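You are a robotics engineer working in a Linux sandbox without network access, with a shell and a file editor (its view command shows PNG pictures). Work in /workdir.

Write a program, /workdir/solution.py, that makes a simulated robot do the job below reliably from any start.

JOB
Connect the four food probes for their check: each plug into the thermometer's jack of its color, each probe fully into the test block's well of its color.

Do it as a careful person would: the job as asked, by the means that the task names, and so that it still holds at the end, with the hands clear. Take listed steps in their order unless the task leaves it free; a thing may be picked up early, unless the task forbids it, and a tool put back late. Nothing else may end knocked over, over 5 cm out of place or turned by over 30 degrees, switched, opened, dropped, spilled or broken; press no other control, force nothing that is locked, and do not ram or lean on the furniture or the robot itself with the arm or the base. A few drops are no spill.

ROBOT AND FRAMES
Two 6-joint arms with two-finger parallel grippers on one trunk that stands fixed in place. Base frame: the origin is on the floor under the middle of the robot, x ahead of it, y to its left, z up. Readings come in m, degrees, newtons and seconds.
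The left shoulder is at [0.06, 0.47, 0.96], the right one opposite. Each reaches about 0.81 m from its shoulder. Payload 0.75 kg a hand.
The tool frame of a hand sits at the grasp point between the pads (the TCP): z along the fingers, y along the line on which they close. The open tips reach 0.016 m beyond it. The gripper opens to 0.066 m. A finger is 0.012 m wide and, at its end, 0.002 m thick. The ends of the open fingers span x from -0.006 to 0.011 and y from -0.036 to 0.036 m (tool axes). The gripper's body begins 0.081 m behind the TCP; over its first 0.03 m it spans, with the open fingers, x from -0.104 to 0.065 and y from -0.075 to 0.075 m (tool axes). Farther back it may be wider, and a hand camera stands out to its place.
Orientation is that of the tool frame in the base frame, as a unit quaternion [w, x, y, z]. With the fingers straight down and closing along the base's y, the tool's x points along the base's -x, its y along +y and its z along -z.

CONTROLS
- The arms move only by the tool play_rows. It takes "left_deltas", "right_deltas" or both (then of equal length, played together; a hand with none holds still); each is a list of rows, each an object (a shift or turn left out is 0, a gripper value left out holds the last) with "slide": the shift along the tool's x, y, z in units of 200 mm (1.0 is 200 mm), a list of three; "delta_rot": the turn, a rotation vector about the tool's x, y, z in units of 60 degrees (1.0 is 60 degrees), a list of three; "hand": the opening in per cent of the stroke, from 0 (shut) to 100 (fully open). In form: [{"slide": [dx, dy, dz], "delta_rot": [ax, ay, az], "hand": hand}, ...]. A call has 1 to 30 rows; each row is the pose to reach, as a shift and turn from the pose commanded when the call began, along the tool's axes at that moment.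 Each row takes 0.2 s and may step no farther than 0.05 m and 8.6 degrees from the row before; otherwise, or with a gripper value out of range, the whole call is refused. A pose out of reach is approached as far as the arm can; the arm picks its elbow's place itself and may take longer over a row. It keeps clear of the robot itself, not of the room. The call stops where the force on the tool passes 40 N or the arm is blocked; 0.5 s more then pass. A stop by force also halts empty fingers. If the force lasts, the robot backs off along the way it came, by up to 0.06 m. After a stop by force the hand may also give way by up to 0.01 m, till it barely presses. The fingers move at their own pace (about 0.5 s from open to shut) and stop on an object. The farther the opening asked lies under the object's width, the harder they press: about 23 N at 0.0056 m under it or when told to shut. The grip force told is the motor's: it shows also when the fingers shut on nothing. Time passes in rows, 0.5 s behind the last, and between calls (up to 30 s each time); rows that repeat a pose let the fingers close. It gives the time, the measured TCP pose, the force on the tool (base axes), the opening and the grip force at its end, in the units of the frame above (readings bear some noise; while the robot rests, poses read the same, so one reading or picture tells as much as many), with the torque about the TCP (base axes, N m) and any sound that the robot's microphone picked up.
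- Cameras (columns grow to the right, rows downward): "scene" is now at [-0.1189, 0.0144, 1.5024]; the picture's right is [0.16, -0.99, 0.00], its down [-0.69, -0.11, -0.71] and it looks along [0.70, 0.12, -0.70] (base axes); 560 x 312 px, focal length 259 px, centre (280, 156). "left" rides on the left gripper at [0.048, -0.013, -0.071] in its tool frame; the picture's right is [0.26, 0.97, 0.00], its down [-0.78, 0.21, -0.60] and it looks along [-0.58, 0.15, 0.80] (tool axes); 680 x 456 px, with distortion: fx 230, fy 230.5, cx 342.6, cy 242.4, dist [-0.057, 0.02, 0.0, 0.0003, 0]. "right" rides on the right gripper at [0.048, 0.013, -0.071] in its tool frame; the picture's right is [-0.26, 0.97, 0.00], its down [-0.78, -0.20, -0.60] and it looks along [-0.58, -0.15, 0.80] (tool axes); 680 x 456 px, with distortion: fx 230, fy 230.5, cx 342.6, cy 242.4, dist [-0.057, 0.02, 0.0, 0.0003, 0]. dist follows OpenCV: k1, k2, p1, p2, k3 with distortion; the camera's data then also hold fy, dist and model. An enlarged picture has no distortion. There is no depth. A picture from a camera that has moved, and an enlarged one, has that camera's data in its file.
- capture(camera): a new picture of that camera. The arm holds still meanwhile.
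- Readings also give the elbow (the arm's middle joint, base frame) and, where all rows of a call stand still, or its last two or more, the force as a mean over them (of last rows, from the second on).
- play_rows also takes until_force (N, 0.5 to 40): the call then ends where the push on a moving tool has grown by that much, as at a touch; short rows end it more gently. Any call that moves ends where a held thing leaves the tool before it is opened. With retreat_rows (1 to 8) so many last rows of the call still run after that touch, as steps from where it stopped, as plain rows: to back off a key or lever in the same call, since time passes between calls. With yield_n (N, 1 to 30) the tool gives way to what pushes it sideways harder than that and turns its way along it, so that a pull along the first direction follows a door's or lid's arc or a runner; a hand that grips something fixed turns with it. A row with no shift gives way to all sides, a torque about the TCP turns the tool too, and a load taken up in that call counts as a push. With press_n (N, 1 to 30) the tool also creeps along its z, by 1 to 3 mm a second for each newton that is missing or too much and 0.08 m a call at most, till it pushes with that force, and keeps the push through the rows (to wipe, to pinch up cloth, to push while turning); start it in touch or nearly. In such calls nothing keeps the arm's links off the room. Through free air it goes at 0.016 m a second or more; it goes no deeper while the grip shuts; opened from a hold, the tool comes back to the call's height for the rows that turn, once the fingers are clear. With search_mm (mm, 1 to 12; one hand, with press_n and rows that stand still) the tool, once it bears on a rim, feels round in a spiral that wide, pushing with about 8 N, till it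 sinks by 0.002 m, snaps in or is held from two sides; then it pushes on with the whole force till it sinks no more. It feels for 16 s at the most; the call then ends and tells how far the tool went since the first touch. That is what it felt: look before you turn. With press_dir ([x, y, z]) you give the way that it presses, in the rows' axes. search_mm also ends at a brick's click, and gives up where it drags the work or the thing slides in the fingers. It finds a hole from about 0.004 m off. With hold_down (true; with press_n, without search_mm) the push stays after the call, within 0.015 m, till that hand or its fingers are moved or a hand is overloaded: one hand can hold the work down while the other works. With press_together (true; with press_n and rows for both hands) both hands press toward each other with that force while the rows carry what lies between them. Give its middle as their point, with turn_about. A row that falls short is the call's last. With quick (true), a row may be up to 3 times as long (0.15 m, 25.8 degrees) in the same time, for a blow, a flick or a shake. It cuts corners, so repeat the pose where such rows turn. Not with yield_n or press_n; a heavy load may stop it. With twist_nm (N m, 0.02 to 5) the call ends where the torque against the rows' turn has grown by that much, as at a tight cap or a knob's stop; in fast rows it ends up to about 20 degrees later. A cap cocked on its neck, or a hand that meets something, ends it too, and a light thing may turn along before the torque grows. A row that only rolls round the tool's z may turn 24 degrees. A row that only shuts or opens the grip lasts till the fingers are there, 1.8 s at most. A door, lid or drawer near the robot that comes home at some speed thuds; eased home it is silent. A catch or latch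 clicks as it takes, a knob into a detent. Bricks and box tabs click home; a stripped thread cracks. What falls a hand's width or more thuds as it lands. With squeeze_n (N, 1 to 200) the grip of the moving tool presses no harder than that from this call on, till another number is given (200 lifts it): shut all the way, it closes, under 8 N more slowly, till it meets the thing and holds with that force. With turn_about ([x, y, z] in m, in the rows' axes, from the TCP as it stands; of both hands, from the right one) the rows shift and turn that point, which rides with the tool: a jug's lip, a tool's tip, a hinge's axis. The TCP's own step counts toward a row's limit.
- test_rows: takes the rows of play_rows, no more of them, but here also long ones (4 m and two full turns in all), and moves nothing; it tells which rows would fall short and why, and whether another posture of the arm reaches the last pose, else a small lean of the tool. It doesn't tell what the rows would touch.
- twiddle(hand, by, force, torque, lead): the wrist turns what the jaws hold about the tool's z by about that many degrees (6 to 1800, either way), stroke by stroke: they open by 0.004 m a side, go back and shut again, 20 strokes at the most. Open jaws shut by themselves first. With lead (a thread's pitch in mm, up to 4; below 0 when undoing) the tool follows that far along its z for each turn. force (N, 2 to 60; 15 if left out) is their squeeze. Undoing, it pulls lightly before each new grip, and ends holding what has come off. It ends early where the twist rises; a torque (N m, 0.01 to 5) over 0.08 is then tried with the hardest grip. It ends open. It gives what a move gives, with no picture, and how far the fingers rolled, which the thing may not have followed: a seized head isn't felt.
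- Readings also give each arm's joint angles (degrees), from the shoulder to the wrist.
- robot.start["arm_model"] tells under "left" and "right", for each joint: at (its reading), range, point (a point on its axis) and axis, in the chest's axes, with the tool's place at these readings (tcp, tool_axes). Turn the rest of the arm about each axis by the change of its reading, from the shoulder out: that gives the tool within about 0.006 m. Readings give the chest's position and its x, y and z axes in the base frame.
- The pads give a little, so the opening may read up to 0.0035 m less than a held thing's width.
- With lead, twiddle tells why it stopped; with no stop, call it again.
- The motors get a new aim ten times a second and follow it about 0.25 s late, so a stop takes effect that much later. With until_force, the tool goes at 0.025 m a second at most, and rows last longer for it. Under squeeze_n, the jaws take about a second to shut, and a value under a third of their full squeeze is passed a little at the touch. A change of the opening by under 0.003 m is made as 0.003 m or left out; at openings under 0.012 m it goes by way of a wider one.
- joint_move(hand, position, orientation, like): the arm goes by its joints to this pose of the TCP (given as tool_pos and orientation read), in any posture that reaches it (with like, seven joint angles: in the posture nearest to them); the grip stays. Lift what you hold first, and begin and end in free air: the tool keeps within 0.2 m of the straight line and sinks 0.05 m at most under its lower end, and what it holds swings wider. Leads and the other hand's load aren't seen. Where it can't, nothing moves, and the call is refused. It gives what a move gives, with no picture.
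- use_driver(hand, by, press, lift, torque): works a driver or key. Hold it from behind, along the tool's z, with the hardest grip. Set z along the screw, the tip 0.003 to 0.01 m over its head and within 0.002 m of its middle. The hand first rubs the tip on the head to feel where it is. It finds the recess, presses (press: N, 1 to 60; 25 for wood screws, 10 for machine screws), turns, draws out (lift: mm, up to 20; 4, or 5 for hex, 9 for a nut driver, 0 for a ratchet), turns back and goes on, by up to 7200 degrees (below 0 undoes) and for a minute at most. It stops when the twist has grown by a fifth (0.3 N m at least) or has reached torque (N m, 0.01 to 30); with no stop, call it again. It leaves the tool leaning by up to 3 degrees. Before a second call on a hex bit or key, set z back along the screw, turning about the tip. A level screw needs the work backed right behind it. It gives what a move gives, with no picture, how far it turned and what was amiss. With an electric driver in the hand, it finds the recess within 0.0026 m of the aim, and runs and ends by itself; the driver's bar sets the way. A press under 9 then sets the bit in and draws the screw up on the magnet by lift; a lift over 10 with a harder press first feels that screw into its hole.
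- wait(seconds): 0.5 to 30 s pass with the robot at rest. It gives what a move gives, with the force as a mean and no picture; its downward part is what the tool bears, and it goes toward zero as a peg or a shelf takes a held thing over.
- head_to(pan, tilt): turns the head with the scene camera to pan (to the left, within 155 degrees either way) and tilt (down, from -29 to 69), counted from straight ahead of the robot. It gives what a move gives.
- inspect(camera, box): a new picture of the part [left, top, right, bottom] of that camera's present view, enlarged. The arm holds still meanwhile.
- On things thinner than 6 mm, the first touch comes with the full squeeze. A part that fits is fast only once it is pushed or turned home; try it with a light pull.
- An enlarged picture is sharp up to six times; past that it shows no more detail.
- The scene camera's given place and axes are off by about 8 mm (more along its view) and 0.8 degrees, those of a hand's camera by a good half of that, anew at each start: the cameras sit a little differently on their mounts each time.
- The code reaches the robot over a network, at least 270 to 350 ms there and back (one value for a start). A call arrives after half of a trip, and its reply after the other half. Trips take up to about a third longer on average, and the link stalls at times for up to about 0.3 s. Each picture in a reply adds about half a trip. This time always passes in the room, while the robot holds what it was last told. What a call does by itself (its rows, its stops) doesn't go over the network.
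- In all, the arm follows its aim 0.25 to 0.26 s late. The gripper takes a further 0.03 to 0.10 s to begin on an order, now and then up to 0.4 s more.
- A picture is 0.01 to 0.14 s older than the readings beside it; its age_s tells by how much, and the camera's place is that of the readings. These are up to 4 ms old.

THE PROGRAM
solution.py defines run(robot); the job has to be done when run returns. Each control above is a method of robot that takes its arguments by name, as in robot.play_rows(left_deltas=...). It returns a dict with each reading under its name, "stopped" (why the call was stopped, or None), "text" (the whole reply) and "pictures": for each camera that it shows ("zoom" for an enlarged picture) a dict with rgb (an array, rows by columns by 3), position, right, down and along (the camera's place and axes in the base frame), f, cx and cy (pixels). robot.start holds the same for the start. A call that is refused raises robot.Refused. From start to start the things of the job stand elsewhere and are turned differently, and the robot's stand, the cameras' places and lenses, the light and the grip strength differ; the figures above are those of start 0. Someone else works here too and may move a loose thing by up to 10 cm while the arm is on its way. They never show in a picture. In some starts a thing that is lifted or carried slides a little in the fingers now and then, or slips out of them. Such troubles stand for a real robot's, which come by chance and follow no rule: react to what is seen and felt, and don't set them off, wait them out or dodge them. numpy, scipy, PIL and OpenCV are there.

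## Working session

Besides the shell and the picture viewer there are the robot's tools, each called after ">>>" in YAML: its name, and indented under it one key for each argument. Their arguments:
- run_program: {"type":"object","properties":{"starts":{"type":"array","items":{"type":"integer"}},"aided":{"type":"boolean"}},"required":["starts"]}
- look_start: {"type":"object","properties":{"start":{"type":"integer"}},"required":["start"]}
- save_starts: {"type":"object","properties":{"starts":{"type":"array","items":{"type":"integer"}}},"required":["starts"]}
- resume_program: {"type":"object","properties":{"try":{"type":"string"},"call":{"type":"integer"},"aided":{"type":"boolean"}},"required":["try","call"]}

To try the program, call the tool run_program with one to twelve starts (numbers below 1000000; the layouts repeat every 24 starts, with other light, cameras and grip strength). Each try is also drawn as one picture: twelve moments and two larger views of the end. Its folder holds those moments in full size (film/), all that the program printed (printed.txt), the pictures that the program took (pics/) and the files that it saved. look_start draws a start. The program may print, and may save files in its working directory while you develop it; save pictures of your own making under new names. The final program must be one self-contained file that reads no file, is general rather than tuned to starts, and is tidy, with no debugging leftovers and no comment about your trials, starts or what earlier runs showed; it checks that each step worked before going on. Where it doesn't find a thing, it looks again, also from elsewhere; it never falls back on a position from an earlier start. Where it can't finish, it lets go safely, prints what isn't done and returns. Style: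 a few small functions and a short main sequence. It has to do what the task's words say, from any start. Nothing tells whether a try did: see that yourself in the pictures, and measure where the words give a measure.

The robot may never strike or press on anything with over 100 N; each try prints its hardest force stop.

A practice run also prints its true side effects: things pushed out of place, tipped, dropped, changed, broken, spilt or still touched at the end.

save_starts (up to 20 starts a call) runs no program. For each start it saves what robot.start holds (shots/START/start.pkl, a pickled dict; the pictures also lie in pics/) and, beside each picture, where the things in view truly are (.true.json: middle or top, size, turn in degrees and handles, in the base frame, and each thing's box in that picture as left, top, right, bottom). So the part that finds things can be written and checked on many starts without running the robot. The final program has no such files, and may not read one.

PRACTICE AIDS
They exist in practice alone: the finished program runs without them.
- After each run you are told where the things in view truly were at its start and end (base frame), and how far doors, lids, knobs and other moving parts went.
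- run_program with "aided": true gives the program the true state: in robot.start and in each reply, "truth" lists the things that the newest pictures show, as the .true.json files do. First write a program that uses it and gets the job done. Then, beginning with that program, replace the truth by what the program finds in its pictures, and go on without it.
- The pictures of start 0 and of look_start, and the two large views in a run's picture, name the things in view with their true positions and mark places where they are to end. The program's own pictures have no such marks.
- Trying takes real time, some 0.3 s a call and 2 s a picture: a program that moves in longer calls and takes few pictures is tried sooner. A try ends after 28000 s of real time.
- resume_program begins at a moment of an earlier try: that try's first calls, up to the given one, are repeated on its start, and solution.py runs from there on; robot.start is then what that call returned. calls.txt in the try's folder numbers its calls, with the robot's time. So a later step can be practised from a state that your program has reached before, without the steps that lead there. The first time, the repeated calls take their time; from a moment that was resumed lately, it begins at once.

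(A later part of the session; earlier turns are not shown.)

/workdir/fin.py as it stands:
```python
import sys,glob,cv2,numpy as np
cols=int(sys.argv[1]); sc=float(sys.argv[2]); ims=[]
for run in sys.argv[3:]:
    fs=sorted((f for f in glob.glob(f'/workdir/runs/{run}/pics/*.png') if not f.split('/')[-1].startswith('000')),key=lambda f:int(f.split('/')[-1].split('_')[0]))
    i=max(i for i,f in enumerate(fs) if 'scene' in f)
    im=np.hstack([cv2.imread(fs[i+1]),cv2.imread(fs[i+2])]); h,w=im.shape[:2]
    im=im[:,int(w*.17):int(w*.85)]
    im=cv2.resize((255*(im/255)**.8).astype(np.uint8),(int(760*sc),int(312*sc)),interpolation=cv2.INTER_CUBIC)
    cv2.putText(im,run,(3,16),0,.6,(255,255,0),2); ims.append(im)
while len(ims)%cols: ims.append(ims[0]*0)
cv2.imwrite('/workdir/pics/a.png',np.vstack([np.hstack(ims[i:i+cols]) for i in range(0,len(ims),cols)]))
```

View /workdir/pics/a.png

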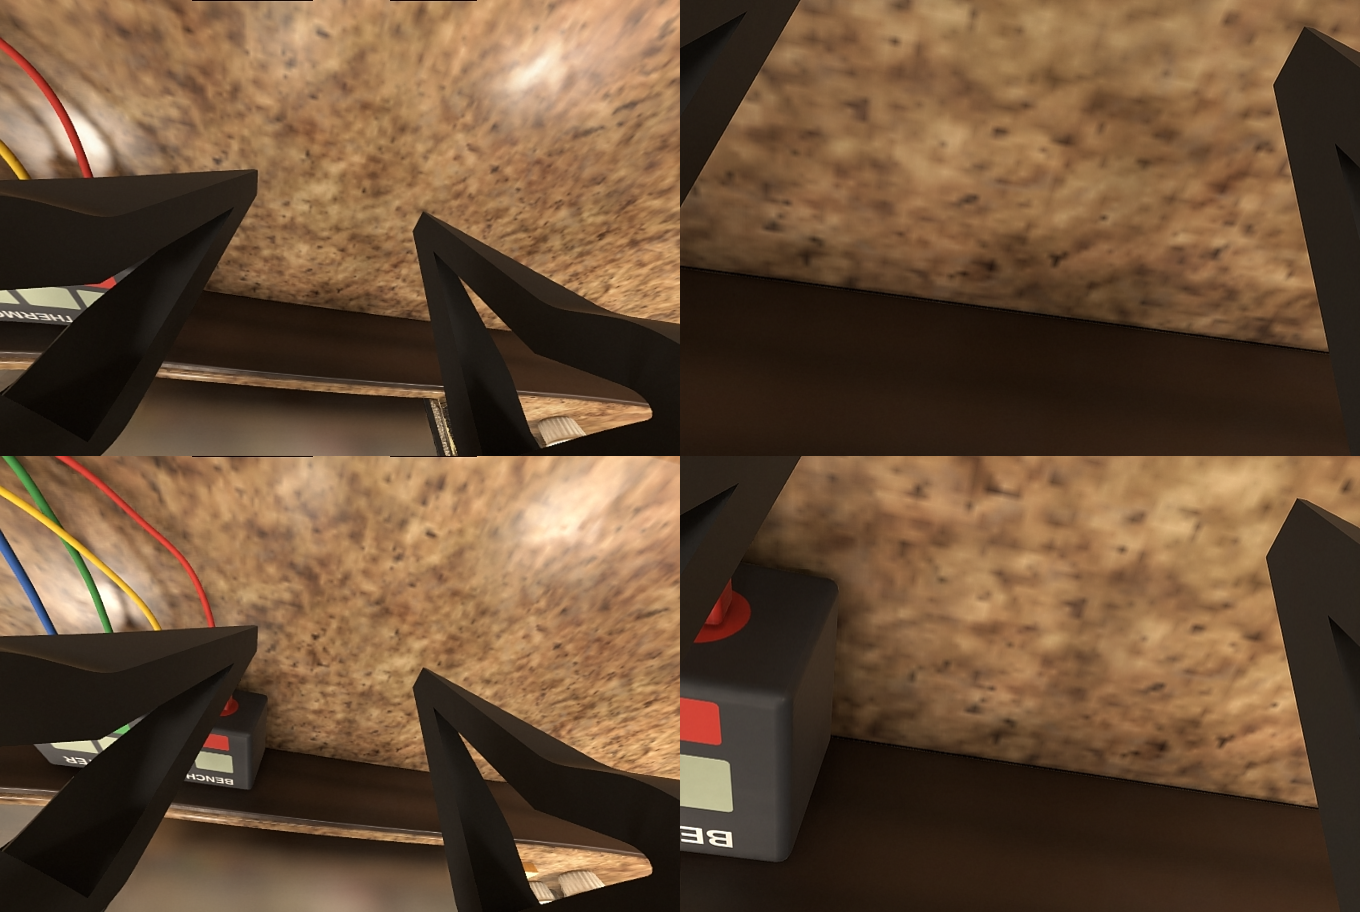

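>>> run_program:
  starts: [528,529,530,531,532,533,534,535,536,537,538,539]

```text
start 528: the program ran to its end; ended at 594 s after 390 calls; force stops 0; side effects: none; picture: runs/058_start528/film.png
truly, at the start (base frame, m): yellow lead middle [0.309, 0.043, 0.913]; yellow plug middle [0.301, 0.293, 0.916], turned -69.0 degrees; yellow probe middle [0.32, -0.233, 0.917], turned -148.0 degrees; blue lead middle [0.347, 0.079, 0.913]; blue plug middle [0.337, 0.329, 0.916], turned -79.0 degrees; blue probe middle [0.359, -0.197, 0.917], turned -151.0 degrees; red lead middle [0.405, 0.003, 0.913]; red plug middle [0.398, 0.252, 0.916], turned -42.0 degrees; red probe middle [0.397, -0.271, 0.917], turned -102.0 degrees; green lead middle [0.393, 0.153, 0.914]; green plug middle [0.371, 0.402, 0.916], turned -119.0 degrees; green probe middle [0.419, -0.121, 0.917], turned -85.0 degrees; bench thermometer middle [0.5, 0.2, 0.938], turned -91.0 degrees; test block middle [0.511, -0.074, 0.938], turned -87.0 degrees
truly, at the end (base frame, m): yellow lead middle [0.365, 0.045, 0.927]; yellow plug middle [0.474, 0.217, 0.94], turned -84.0 degrees; yellow probe middle [0.478, -0.126, 0.94], turned 149.0 degrees; blue lead middle [0.342, 0.036, 0.921]; blue plug middle [0.474, 0.145, 0.94], turned -10.0 degrees; blue probe middle [0.478, -0.09, 0.94], turned -153.0 degrees; red lead middle [0.381, 0.08, 0.921]; red plug middle [0.474, 0.253, 0.94], turned -79.0 degrees; red probe middle [0.478, -0.055, 0.94], turned 129.0 degrees; green lead middle [0.373, 0.14, 0.926]; green probe middle [0.478, -0.018, 0.94], turned -90.0 degrees
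truly, parts that move: steel roll-top box lid turns from 0 (shut) to 78 (open) degrees: -0 at the start, -0 to -0 on the way, -0 at the end
All plugs and probes are seated.

start 529: the program ran to its end; ended at 661 s after 407 calls; force stops 0; side effects: none; picture: runs/058_start529/film.png
truly, at the start (base frame, m): yellow lead middle [0.248, -0.001, 0.913]; yellow plug middle [0.25, 0.249, 0.916], turned -71.0 degrees; yellow probe middle [0.246, -0.277, 0.917], turned -150.0 degrees; blue lead middle [0.286, 0.114, 0.913]; blue plug middle [0.269, 0.363, 0.916], turned -78.0 degrees; blue probe middle [0.305, -0.162, 0.917], turned -150.0 degrees; red lead middle [0.357, -0.054, 0.913]; red plug middle [0.359, 0.196, 0.916], turned 38.0 degrees; red probe middle [0.353, -0.331, 0.917], turned 26.0 degrees; green lead middle [0.371, 0.097, 0.913]; green plug middle [0.357, 0.346, 0.916], turned -63.0 degrees; green probe middle [0.383, -0.179, 0.917], turned -141.0 degrees; bench thermometer middle [0.444, 0.133, 0.938], turned -87.0 degrees; test block middle [0.466, -0.193, 0.938], turned -91.0 degrees; pomegranate middle [0.6, -0.145, 0.954], turned -90.0 degrees; measuring jug middle [0.625, -0.01, 0.982], turned 20.0 degrees
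truly, at the end (base frame, m): yellow lead middle [0.341, -0.045, 0.935]; yellow plug middle [0.424, 0.153, 0.94], turned -88.0 degrees; yellow probe middle [0.428, -0.247, 0.94], turned 179.0 degrees; blue lead middle [0.302, -0.058, 0.923]; blue plug middle [0.424, 0.081, 0.94], turned 42.0 degrees; blue probe middle [0.428, -0.211, 0.94], turned 150.0 degrees; red lead middle [0.328, 0.009, 0.919]; red plug middle [0.424, 0.189, 0.94], turned -87.0 degrees; red probe middle [0.428, -0.175, 0.94], turned -101.0 degrees; green lead middle [0.304, 0.009, 0.923]; green plug middle [0.424, 0.117, 0.94], turned -82.0 degrees; green probe middle [0.428, -0.14, 0.94], turned -90.0 degrees; test block middle [0.474, -0.193, 0.938], turned -90.0 degrees
truly, parts that move: steel roll-top box lid turns from 0 (shut) to 78 (open) degrees: -0 at the start, -0 to -0 on the way, -0 at the end
green probe: it is not where it was
All plugs and probes are seated.

start 530: the program ran to its end; ended at 606 s after 394 calls; force stops 0; side effects: none; picture: runs/058_start530/film.png
truly, at the start (base frame, m): yellow lead middle [0.251, -0.093, 0.913]; yellow plug middle [0.256, 0.157, 0.916], turned -72.0 degrees; yellow probe middle [0.246, -0.369, 0.917], turned -151.0 degrees; blue lead middle [0.295, -0.018, 0.913]; blue plug middle [0.28, 0.232, 0.916], turned -79.0 degrees; blue probe middle [0.311, -0.294, 0.917], turned -152.0 degrees; red lead middle [0.347, -0.071, 0.913]; red plug middle [0.346, 0.179, 0.916], turned -116.0 degrees; red probe middle [0.346, -0.348, 0.917], turned -25.0 degrees; green lead middle [0.328, 0.06, 0.914]; green plug middle [0.291, 0.307, 0.916], turned -62.0 degrees; green probe middle [0.369, -0.213, 0.917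], turned -62.0 degrees; bench thermometer middle [0.446, 0.056, 0.938], turned -96.0 degrees; test block middle [0.448, -0.238, 0.938], turned -91.0 degrees; measuring jug middle [0.625, -0.06, 0.982], turned 20.0 degrees; pomegranate middle [0.6, -0.195, 0.954], turned -90.0 degrees
truly, at the end (base frame, m): yellow lead middle [0.32, -0.109, 0.929]; yellow plug middle [0.424, 0.068, 0.94], turned -3.0 degrees; yellow probe middle [0.428, -0.292, 0.94], turned 68.0 degrees; blue lead middle [0.295, -0.121, 0.922]; blue plug middle [0.424, -0.004, 0.94], turned -85.0 degrees; blue probe middle [0.428, -0.256, 0.94], turned 154.0 degrees; red lead middle [0.312, -0.057, 0.92]; red plug middle [0.424, 0.104, 0.94], turned -76.0 degrees; red probe middle [0.428, -0.22, 0.94], turned -157.0 degrees; green lead middle [0.293, -0.059, 0.921]; green plug middle [0.424, 0.032, 0.94], turned -32.0 degrees; green probe middle [0.428, -0.184, 0.94], turned -120.0 degrees; test block middle [0.474, -0.238, 0.938], turned -90.0 degrees
All plugs and probes are seated.

start 531: the program ran to its end; ended at 731 s after 484 calls; force stops 0; side effects: none; picture: runs/058_start531/film.png
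truly, at the start (base frame, m): yellow lead middle [0.264, 0.003, 0.913]; yellow plug middle [0.262, 0.253, 0.916], turned -70.0 degrees; yellow probe middle [0.266, -0.274, 0.917], turned -149.0 degrees; blue lead middle [0.334, 0.099, 0.913]; blue plug middle [0.331, 0.342, 0.916], turned -100.0 degrees; blue probe middle [0.319, -0.171, 0.917], turned -147.0 degrees; red lead middle [0.348, -0.063, 0.914]; red plug middle [0.321, 0.183, 0.916], turned -116.0 degrees; red probe middle [0.335, -0.337, 0.917], turned -11.0 degrees; green lead middle [0.395, 0.028, 0.913]; green plug middle [0.413, 0.277, 0.916], turned -64.0 degrees; green probe middle [0.374, -0.248, 0.917], turned -107.0 degrees; bench thermometer middle [0.458, 0.117, 0.938], turned -92.0 degrees; test block middle [0.467, -0.2, 0.938], turned -93.0 degrees; pomegranate middle [0.6, -0.145, 0.954], turned -90.0 degrees; measuring jug middle [0.625, -0.01, 0.982], turned 20.0 degrees
truly, at the end (base frame, m): yellow lead middle [0.334, -0.058, 0.933]; yellow plug middle [0.424, 0.131, 0.94], turned 124.0 degrees; yellow probe middle [0.428, -0.256, 0.94], turned -120.0 degrees; blue lead middle [0.334, -0.069, 0.924]; blue plug middle [0.424, 0.059, 0.94], turned -94.0 degrees; blue probe middle [0.428, -0.22, 0.94], turned 89.0 degrees; red lead middle [0.32, -0.004, 0.922]; red plug middle [0.424, 0.167, 0.94], turned -70.0 degrees; red probe middle [0.428, -0.184, 0.94], turned -154.0 degrees; green lead middle [0.376, 0.008, 0.921]; green plug middle [0.424, 0.095, 0.94], turned 97.0 degrees; green probe middle [0.428, -0.148, 0.94], turned -90.0 degrees; test block middle [0.474, -0.202, 0.938], turned -90.0 degrees
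truly, parts that move: steel roll-top box lid turns from 0 (shut) to 78 (open) degrees: -0 at the start, -0 to -0 on the way, -0 at the end
blue probe: another lead is caught on it
blue probe: another lead is caught on it
blue probe: another lead is caught on it
All plugs and probes are seated.

start 532: the program ran to its end; ended at 609 s after 394 calls; force stops 0; side effects: none; picture: runs/058_start532/film.png
truly, at the start (base frame, m): yellow lead middle [0.262, -0.128, 0.913]; yellow plug middle [0.274, 0.121, 0.916], turned -73.0 degrees; yellow probe middle [0.249, -0.405, 0.917], turned -152.0 degrees; blue lead middle [0.319, -0.019, 0.913]; blue plug middle [0.337, 0.231, 0.916], turned -86.0 degrees; blue probe middle [0.3, -0.295, 0.917], turned -160.0 degrees; red lead middle [0.369, -0.035, 0.914]; red plug middle [0.401, 0.211, 0.916], turned -99.0 degrees; red probe middle [0.345, -0.306, 0.917], turned -167.0 degrees; green lead middle [0.378, -0.144, 0.913]; green plug middle [0.357, 0.105, 0.916], turned -40.0 degrees; green probe middle [0.403, -0.42, 0.917], turned -103.0 degrees; test block middle [0.471, -0.34, 0.938], turned -90.0 degrees; pomegranate middle [0.6, -0.295, 0.954], turned -90.0 degrees; bench thermometer middle [0.442, -0.044, 0.938], turned -84.0 degrees; measuring jug middle [0.625, -0.16, 0.982], turned 20.0 degrees
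truly, at the end (base frame, m): yellow lead middle [0.329, -0.196, 0.93]; yellow plug middle [0.424, -0.02, 0.94], turned 13.0 degrees; yellow probe middle [0.428, -0.394, 0.94], turned 134.0 degrees; blue lead middle [0.297, -0.214, 0.921]; blue plug middle [0.423, -0.092, 0.94], turned -89.0 degrees; blue probe middle [0.428, -0.358, 0.94], turned 166.0 degrees; red lead middle [0.323, -0.157, 0.923]; red plug middle [0.424, 0.016, 0.94], turned -60.0 degrees; red probe middle [0.428, -0.322, 0.94], turned -155.0 degrees; green lead middle [0.364, -0.157, 0.938]; green plug middle [0.424, -0.056, 0.94], turned -105.0 degrees; green probe middle [0.428, -0.286, 0.94], turned -90.0 degrees; test block middle [0.474, -0.34, 0.938], turned -90.0 degrees; utensil crock middle [0.65, -0.5, 0.99], turned -90.0 degrees
truly, parts that move: steel roll-top box lid turns from 0 (shut) to 78 (open) degrees: -0 at the start, -0 to -0 on the way, -0 at the end
All plugs and probes are seated.

start 533: the program ran to its end; ended at 617 s after 397 calls; force stops 0; side effects: none; picture: runs/058_start533/film.png
truly, at the start (base frame, m): yellow lead middle [0.349, -0.096, 0.913]; yellow plug middle [0.347, 0.153, 0.916], turned -67.0 degrees; yellow probe middle [0.352, -0.373, 0.917], turned -150.0 degrees; blue lead middle [0.377, -0.029, 0.913]; blue plug middle [0.349, 0.22, 0.916], turned -76.0 degrees; blue probe middle [0.41, -0.303, 0.917], turned -150.0 degrees; red lead middle [0.417, -0.15, 0.913]; red plug middle [0.464, 0.085, 0.916], turned -91.0 degrees; red probe middle [0.421, -0.424, 0.917], turned -27.0 degrees; green lead middle [0.457, -0.061, 0.913]; green plug middle [0.436, 0.188, 0.916], turned -59.0 degrees; green probe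 middle [0.461, -0.335, 0.917], turned -56.0 degrees; test block middle [0.56, -0.298, 0.938], turned -98.0 degrees; bench thermometer middle [0.554, 0.018, 0.938], turned -90.0 degrees
truly, at the end (base frame, m): yellow lead middle [0.438, -0.152, 0.933]; yellow plug middle [0.524, 0.036, 0.94], turned -89.0 degrees; yellow probe middle [0.528, -0.357, 0.94], turned -50.0 degrees; blue lead middle [0.4, -0.172, 0.921]; blue plug middle [0.524, -0.036, 0.94], turned -89.0 degrees; blue probe middle [0.528, -0.321, 0.94], turned -136.0 degrees; red lead middle [0.427, -0.114, 0.922]; red plug middle [0.524, 0.072, 0.94], turned -89.0 degrees; red probe middle [0.528, -0.286, 0.94], turned -176.0 degrees; green lead middle [0.411, -0.136, 0.926]; green plug middle [0.524, 0.001, 0.94], turned -91.0 degrees; green probe middle [0.528, -0.25, 0.94], turned -90.0 degrees
truly, parts that move: steel roll-top box lid turns from 0 (shut) to 78 (open) degrees: -0 at the start, -0 to -0 on the way, -0 at the end
All plugs and probes are seated.

start 534: the program ran to its end; ended at 591 s after 399 calls; force stops 0; side effects: none; picture: runs/058_start534/film.png
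truly, at the start (base frame, m): yellow lead middle [0.298, 0.048, 0.913]; yellow plug middle [0.297, 0.298, 0.916], turned -70.0 degrees; yellow probe middle [0.299, -0.228, 0.917], turned -149.0 degrees; blue lead middle [0.379, 0.151, 0.913]; blue plug middle [0.393, 0.401, 0.916], turned 73.0 degrees; blue probe middle [0.364, -0.125, 0.917], turned 93.0 degrees; red lead middle [0.394, 0.035, 0.913]; red plug middle [0.395, 0.285, 0.916], turned 158.0 degrees; red probe middle [0.399, -0.241, 0.917], turned 71.0 degrees; green lead middle [0.436, 0.101, 0.913]; green plug middle [0.436, 0.351, 0.916], turned -63.0 degrees; green probe middle [0.436, -0.176, 0.917], turned -103.0 degrees; test block middle [0.502, -0.129, 0.938], turned -93.0 degrees; bench thermometer middle [0.499, 0.162, 0.938], turned -83.0 degrees; pomegranate middle [0.65, -0.095, 0.954], turned -90.0 degrees; measuring jug middle [0.675, 0.04, 0.982], turned 20.0 degrees
truly, at the end (base frame, m): yellow lead middle [0.376, 0.008, 0.929]; yellow plug middle [0.474, 0.184, 0.94], turned 8.0 degrees; yellow probe middle [0.478, -0.186, 0.94], turned 100.0 degrees; blue lead middle [0.346, -0.012, 0.921]; blue plug middle [0.474, 0.112, 0.94], turned 31.0 degrees; blue probe middle [0.478, -0.151, 0.94], turned -175.0 degrees; red lead middle [0.365, 0.054, 0.92]; red plug middle [0.474, 0.22, 0.94], turned -55.0 degrees; red probe middle [0.478, -0.114, 0.94], turned -122.0 degrees; green lead middle [0.381, 0.058, 0.931]; green plug middle [0.474, 0.149, 0.94], turned -103.0 degrees; green probe middle [0.478, -0.079, 0.94], turned -90.0 degrees
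truly, parts that move: steel roll-top box lid turns from 0 (shut) to 78 (open) degrees: -0 at the start, -0 to -0 on the way, -0 at the end
All plugs and probes are seated.

start 535: the program ran to its end; ended at 694 s after 428 calls; force stops 0; side effects: none; picture: runs/058_start535/film.png
truly, at the start (base frame, m): yellow lead middle [0.299, -0.092, 0.913]; yellow plug middle [0.298, 0.158, 0.916], turned -70.0 degrees; yellow probe middle [0.301, -0.368, 0.917], turned -149.0 degrees; blue lead middle [0.323, 0.014, 0.913]; blue plug middle [0.302, 0.264, 0.916], turned -77.0 degrees; blue probe middle [0.347, -0.261, 0.917], turned -149.0 degrees; red lead middle [0.392, -0.039, 0.913]; red plug middle [0.392, 0.211, 0.916], turned -115.0 degrees; red probe middle [0.39, -0.315, 0.917], turned -41.0 degrees; green lead middle [0.46, 0.041, 0.913]; green plug middle [0.482, 0.29, 0.916], turned -110.0 degrees; green probe middle [0.439, -0.234, 0.917], turned 34.0 degrees; test block middle [0.514, -0.225, 0.938], turned -92.0 degrees; bench thermometer middle [0.513, 0.083, 0.939], turned -92.0 degrees; pomegranate middle [0.65, -0.195, 0.954], turned -90.0 degrees; measuring jug middle [0.675, -0.06, 0.982], turned 20.0 degrees
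truly, at the end (base frame, m): yellow lead middle [0.381, -0.086, 0.933]; yellow plug middle [0.474, 0.104, 0.94], turned -40.0 degrees; yellow probe middle [0.478, -0.28, 0.94], turned -98.0 degrees; blue lead middle [0.349, -0.098, 0.923]; blue plug middle [0.474, 0.032, 0.94], turned 86.0 degrees; blue probe middle [0.478, -0.245, 0.94], turned -119.0 degrees; red lead middle [0.37, -0.032, 0.92]; red plug middle [0.474, 0.14, 0.94], turned -77.0 degrees; red probe middle [0.478, -0.209, 0.94], turned -163.0 degrees; green lead middle [0.351, -0.03, 0.922]; green plug middle [0.474, 0.068, 0.94], turned -75.0 degrees; green probe middle [0.478, -0.173, 0.94], turned -90.0 degrees; test block middle [0.524, -0.227, 0.938], turned -90.0 degrees
truly, parts that move: steel roll-top box lid turns from 0 (shut) to 78 (open) degrees: -0 at the start, -0 to -0 on the way, -0 at the end
All plugs and probes are seated.

start 536: the program ran to its end; ended at 645 s after 426 calls; force stops 0; side effects: none; picture: runs/058_start536/film.png
truly, at the start (base frame, m): yellow lead middle [0.271, 0.116, 0.913]; yellow plug middle [0.271, 0.366, 0.916], turned -71.0 degrees; yellow probe middle [0.272, -0.161, 0.917], turned -150.0 degrees; blue lead middle [0.314, 0.068, 0.913]; blue plug middle [0.317, 0.318, 0.916], turned -82.0 degrees; blue probe middle [0.31, -0.208, 0.917], turned -176.0 degrees; red lead middle [0.335, -0.06, 0.913]; red plug middle [0.354, 0.19, 0.916], turned 94.0 degrees; red probe middle [0.311, -0.335, 0.917], turned 38.0 degrees; green lead middle [0.412, 0.024, 0.913]; green plug middle [0.418, 0.272, 0.918], turned -92.0 degrees; green probe middle [0.403, -0.252, 0.917], turned -148.0 degrees; bench thermometer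 middle [0.448, 0.111, 0.939], turned -79.0 degrees; test block middle [0.467, -0.132, 0.938], turned -89.0 degrees; pomegranate middle [0.6, -0.145, 0.954], turned -90.0 degrees; measuring jug middle [0.625, -0.01, 0.982], turned 20.0 degrees
truly, at the end (base frame, m): yellow lead middle [0.312, -0.02, 0.929]; yellow plug middle [0.424, 0.146, 0.94], turned -102.0 degrees; yellow probe middle [0.428, -0.187, 0.94], turned -89.0 degrees; blue lead middle [0.292, -0.027, 0.922]; blue plug middle [0.424, 0.074, 0.94], turned 88.0 degrees; blue probe middle [0.428, -0.152, 0.94], turned -157.0 degrees; red lead middle [0.305, 0.037, 0.92]; red plug middle [0.424, 0.182, 0.94], turned -22.0 degrees; red probe middle [0.428, -0.115, 0.94], turned -171.0 degrees; green lead middle [0.358, 0.038, 0.922]; green plug middle [0.424, 0.11, 0.94], turned -81.0 degrees; green probe middle [0.428, -0.08, 0.94], turned -90.0 degrees
truly, parts that move: steel roll-top box lid turns from 0 (shut) to 78 (open) degrees: -0 at the start, -0 to -0 on the way, -0 at the end
All plugs and probes are seated.

start 537: the program ran to its end; ended at 627 s after 398 calls; force stops 0; side effects: none; picture: runs/058_start537/film.png
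truly, at the start (base frame, m): yellow lead middle [0.327, -0.031, 0.913]; yellow plug middle [0.33, 0.219, 0.916], turned -71.0 degrees; yellow probe middle [0.324, -0.308, 0.917], turned -150.0 degrees; blue lead middle [0.367, -0.046, 0.913]; blue plug middle [0.378, 0.204, 0.916], turned -84.0 degrees; blue probe middle [0.357, -0.322, 0.917], turned -156.0 degrees; red lead middle [0.387, -0.128, 0.913]; red plug middle [0.386, 0.122, 0.916], turned -115.0 degrees; red probe middle [0.388, -0.404, 0.917], turned -41.0 degrees; green lead middle [0.45, 0.016, 0.913]; green plug middle [0.454, 0.266, 0.916], turned -64.0 degrees; green probe middle [0.445, -0.26, 0.917], turned -104.0 degrees; test block middle [0.513, -0.278, 0.938], turned -88.0 degrees; bench thermometer middle [0.506, 0.035, 0.938], turned -89.0 degrees; salt mill head middle [0.791, 0.462, 1.075], turned to 0.0 degrees (shut 0.0, open 360.0); measuring jug middle [0.675, -0.11, 0.982], turned 20.0 degrees
truly, at the end (base frame, m): yellow lead middle [0.38, -0.132, 0.931]; yellow probe middle [0.478, -0.331, 0.94], turned -109.0 degrees; blue lead middle [0.348, -0.163, 0.926]; blue plug middle [0.474, -0.019, 0.94], turned -89.0 degrees; blue probe middle [0.478, -0.295, 0.94], turned -113.0 degrees; red lead middle [0.37, -0.083, 0.92]; red plug middle [0.474, 0.089, 0.94], turned -75.0 degrees; red probe middle [0.478, -0.259, 0.94], turned -177.0 degrees; green lead middle [0.354, -0.114, 0.927]; green plug middle [0.474, 0.017, 0.94], turned -90.0 degrees; green probe middle [0.478, -0.223, 0.94], turned -90.0 degrees; test block middle [0.524, -0.277, 0.938], turned -90.0 degrees
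truly, parts that move: salt mill head turns from 0 (shut) to 360 (open) degrees: 0 at the start, 0 to 0 on the way, 0 at the end; steel roll-top box lid turns from 0 (shut) to 78 (open) degrees: -0 at the start, -0 to -0 on the way, -0 at the end
All plugs and probes are seated.

start 538: the program ran to its end; ended at 593 s after 391 calls; force stops 0; side effects: none; picture: runs/058_start538/film.png
truly, at the start (base frame, m): yellow lead middle [0.368, -0.142, 0.914]; yellow plug middle [0.415, 0.103, 0.917], turned -102.0 degrees; yellow probe middle [0.336, -0.416, 0.917], turned 161.0 degrees; blue lead middle [0.371, 0.094, 0.913]; blue plug middle [0.388, 0.343, 0.916], turned -67.0 degrees; blue probe middle [0.346, -0.181, 0.917], turned -174.0 degrees; red lead middle [0.396, -0.071, 0.913]; red plug middle [0.396, 0.179, 0.916], turned 82.0 degrees; red probe middle [0.396, -0.348, 0.917], turned 70.0 degrees; green lead middle [0.438, -0.003, 0.913]; green plug middle [0.445, 0.247, 0.916], turned -64.0 degrees; green probe middle [0.43, -0.28, 0.917], turned -104.0 degrees; bench thermometer middle [0.495, 0.046, 0.938], turned -95.0 degrees; test block middle [0.498, -0.205, 0.938], turned -91.0 degrees; measuring jug middle [0.675, -0.06, 0.982], turned 20.0 degrees; pomegranate middle [0.65, -0.195, 0.954], turned -90.0 degrees
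truly, at the end (base frame, m): yellow lead middle [0.358, -0.095, 0.923]; yellow plug middle [0.474, 0.06, 0.94], turned -95.0 degrees; yellow probe middle [0.478, -0.26, 0.94], turned 114.0 degrees; blue lead middle [0.339, -0.109, 0.924]; blue plug middle [0.474, -0.012, 0.94], turned -89.0 degrees; blue probe middle [0.478, -0.224, 0.94], turned -138.0 degrees; red lead middle [0.373, -0.044, 0.92]; red plug middle [0.474, 0.097, 0.94], turned -56.0 degrees; red probe middle [0.478, -0.188, 0.94], turned -110.0 degrees; green lead middle [0.385, -0.039, 0.93]; green plug middle [0.474, 0.025, 0.94], turned -85.0 degrees; green probe middle [0.478, -0.152, 0.94], turned -90.0 degrees; test block middle [0.524, -0.206, 0.938], turned -90.0 degrees
truly, parts that move: steel roll-top box lid turns from 0 (shut) to 78 (open) degrees: -0 at the start, -0 to -0 on the way, -0 at the end; salt mill head turns from 0 (shut) to 360 (open) degrees: 0 at the start, 0 to 0 on the way, 0 at the end
All plugs and probes are seated.

start 539: the program ran to its end; ended at 625 s after 404 calls; force stops 0; side effects: none; picture: runs/058_start539/film.png
truly, at the start (base frame, m): yellow lead middle [0.256, 0.137, 0.913]; yellow plug middle [0.251, 0.387, 0.916], turned -70.0 degrees; yellow probe middle [0.262, -0.139, 0.917], turned -148.0 degrees; blue lead middle [0.3, 0.016, 0.913]; blue plug middle [0.315, 0.265, 0.917], turned -97.0 degrees; blue probe middle [0.298, -0.26, 0.917], turned 3.0 degrees; red lead middle [0.314, 0.097, 0.913]; red plug middle [0.297, 0.346, 0.916], turned -158.0 degrees; red probe middle [0.332, -0.179, 0.917], turned 58.0 degrees; green lead middle [0.372, 0.104, 0.913]; green plug middle [0.377, 0.354, 0.916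], turned -64.0 degrees; green probe middle [0.366, -0.172, 0.917], turned -104.0 degrees; bench thermometer middle [0.455, 0.134, 0.938], turned -84.0 degrees; test block middle [0.463, -0.137, 0.938], turned -86.0 degrees; pomegranate middle [0.6, -0.095, 0.954], turned -90.0 degrees; measuring jug middle [0.625, 0.04, 0.982], turned 20.0 degrees
truly, at the end (base frame, m): yellow lead middle [0.314, -0.014, 0.929]; yellow plug middle [0.424, 0.155, 0.94], turned 53.0 degrees; yellow probe middle [0.428, -0.188, 0.94], turned 159.0 degrees; blue lead middle [0.291, -0.031, 0.923]; blue plug middle [0.424, 0.083, 0.94], turned -22.0 degrees; blue probe middle [0.428, -0.153, 0.94], turned -119.0 degrees; red lead middle [0.307, 0.043, 0.922]; red plug middle [0.424, 0.191, 0.94], turned 36.0 degrees; red probe middle [0.428, -0.116, 0.94], turned -155.0 degrees; green lead middle [0.294, 0.002, 0.923]; green plug middle [0.424, 0.119, 0.94], turned 47.0 degrees; green probe middle [0.428, -0.081, 0.94], turned -136.0 degrees
truly, parts that move: steel roll-top box lid turns from 0 (shut) to 78 (open) degrees: -0 at the start, -0 to -0 on the way, -0 at the end
All plugs and probes are seated.
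```

```bash
cd /workdir && python3 fin.py 2 1.15 058_start528 058_start537 058_start531 058_start532 058_start529 055_start520; cmp solution.py release055.py && cmp solution.py runs/058_start539/solution.py && echo same
```

```text
same
```

View /workdir/pics/a.png

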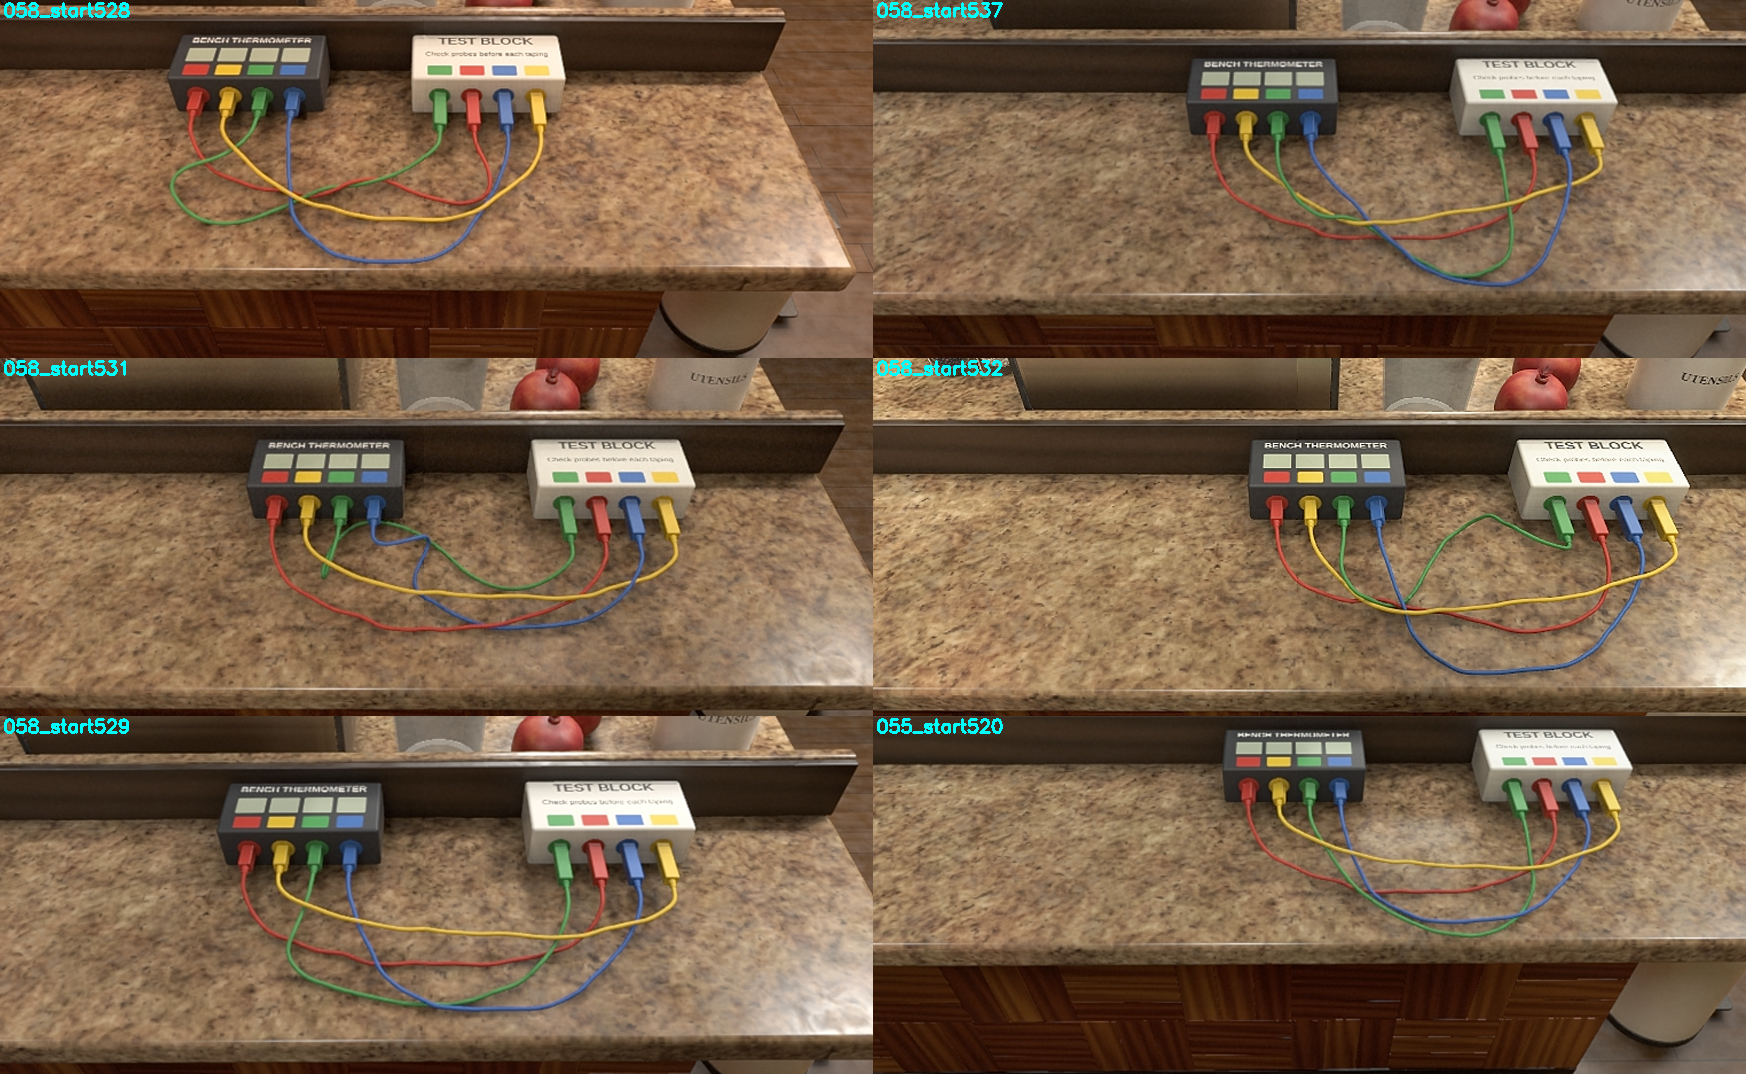

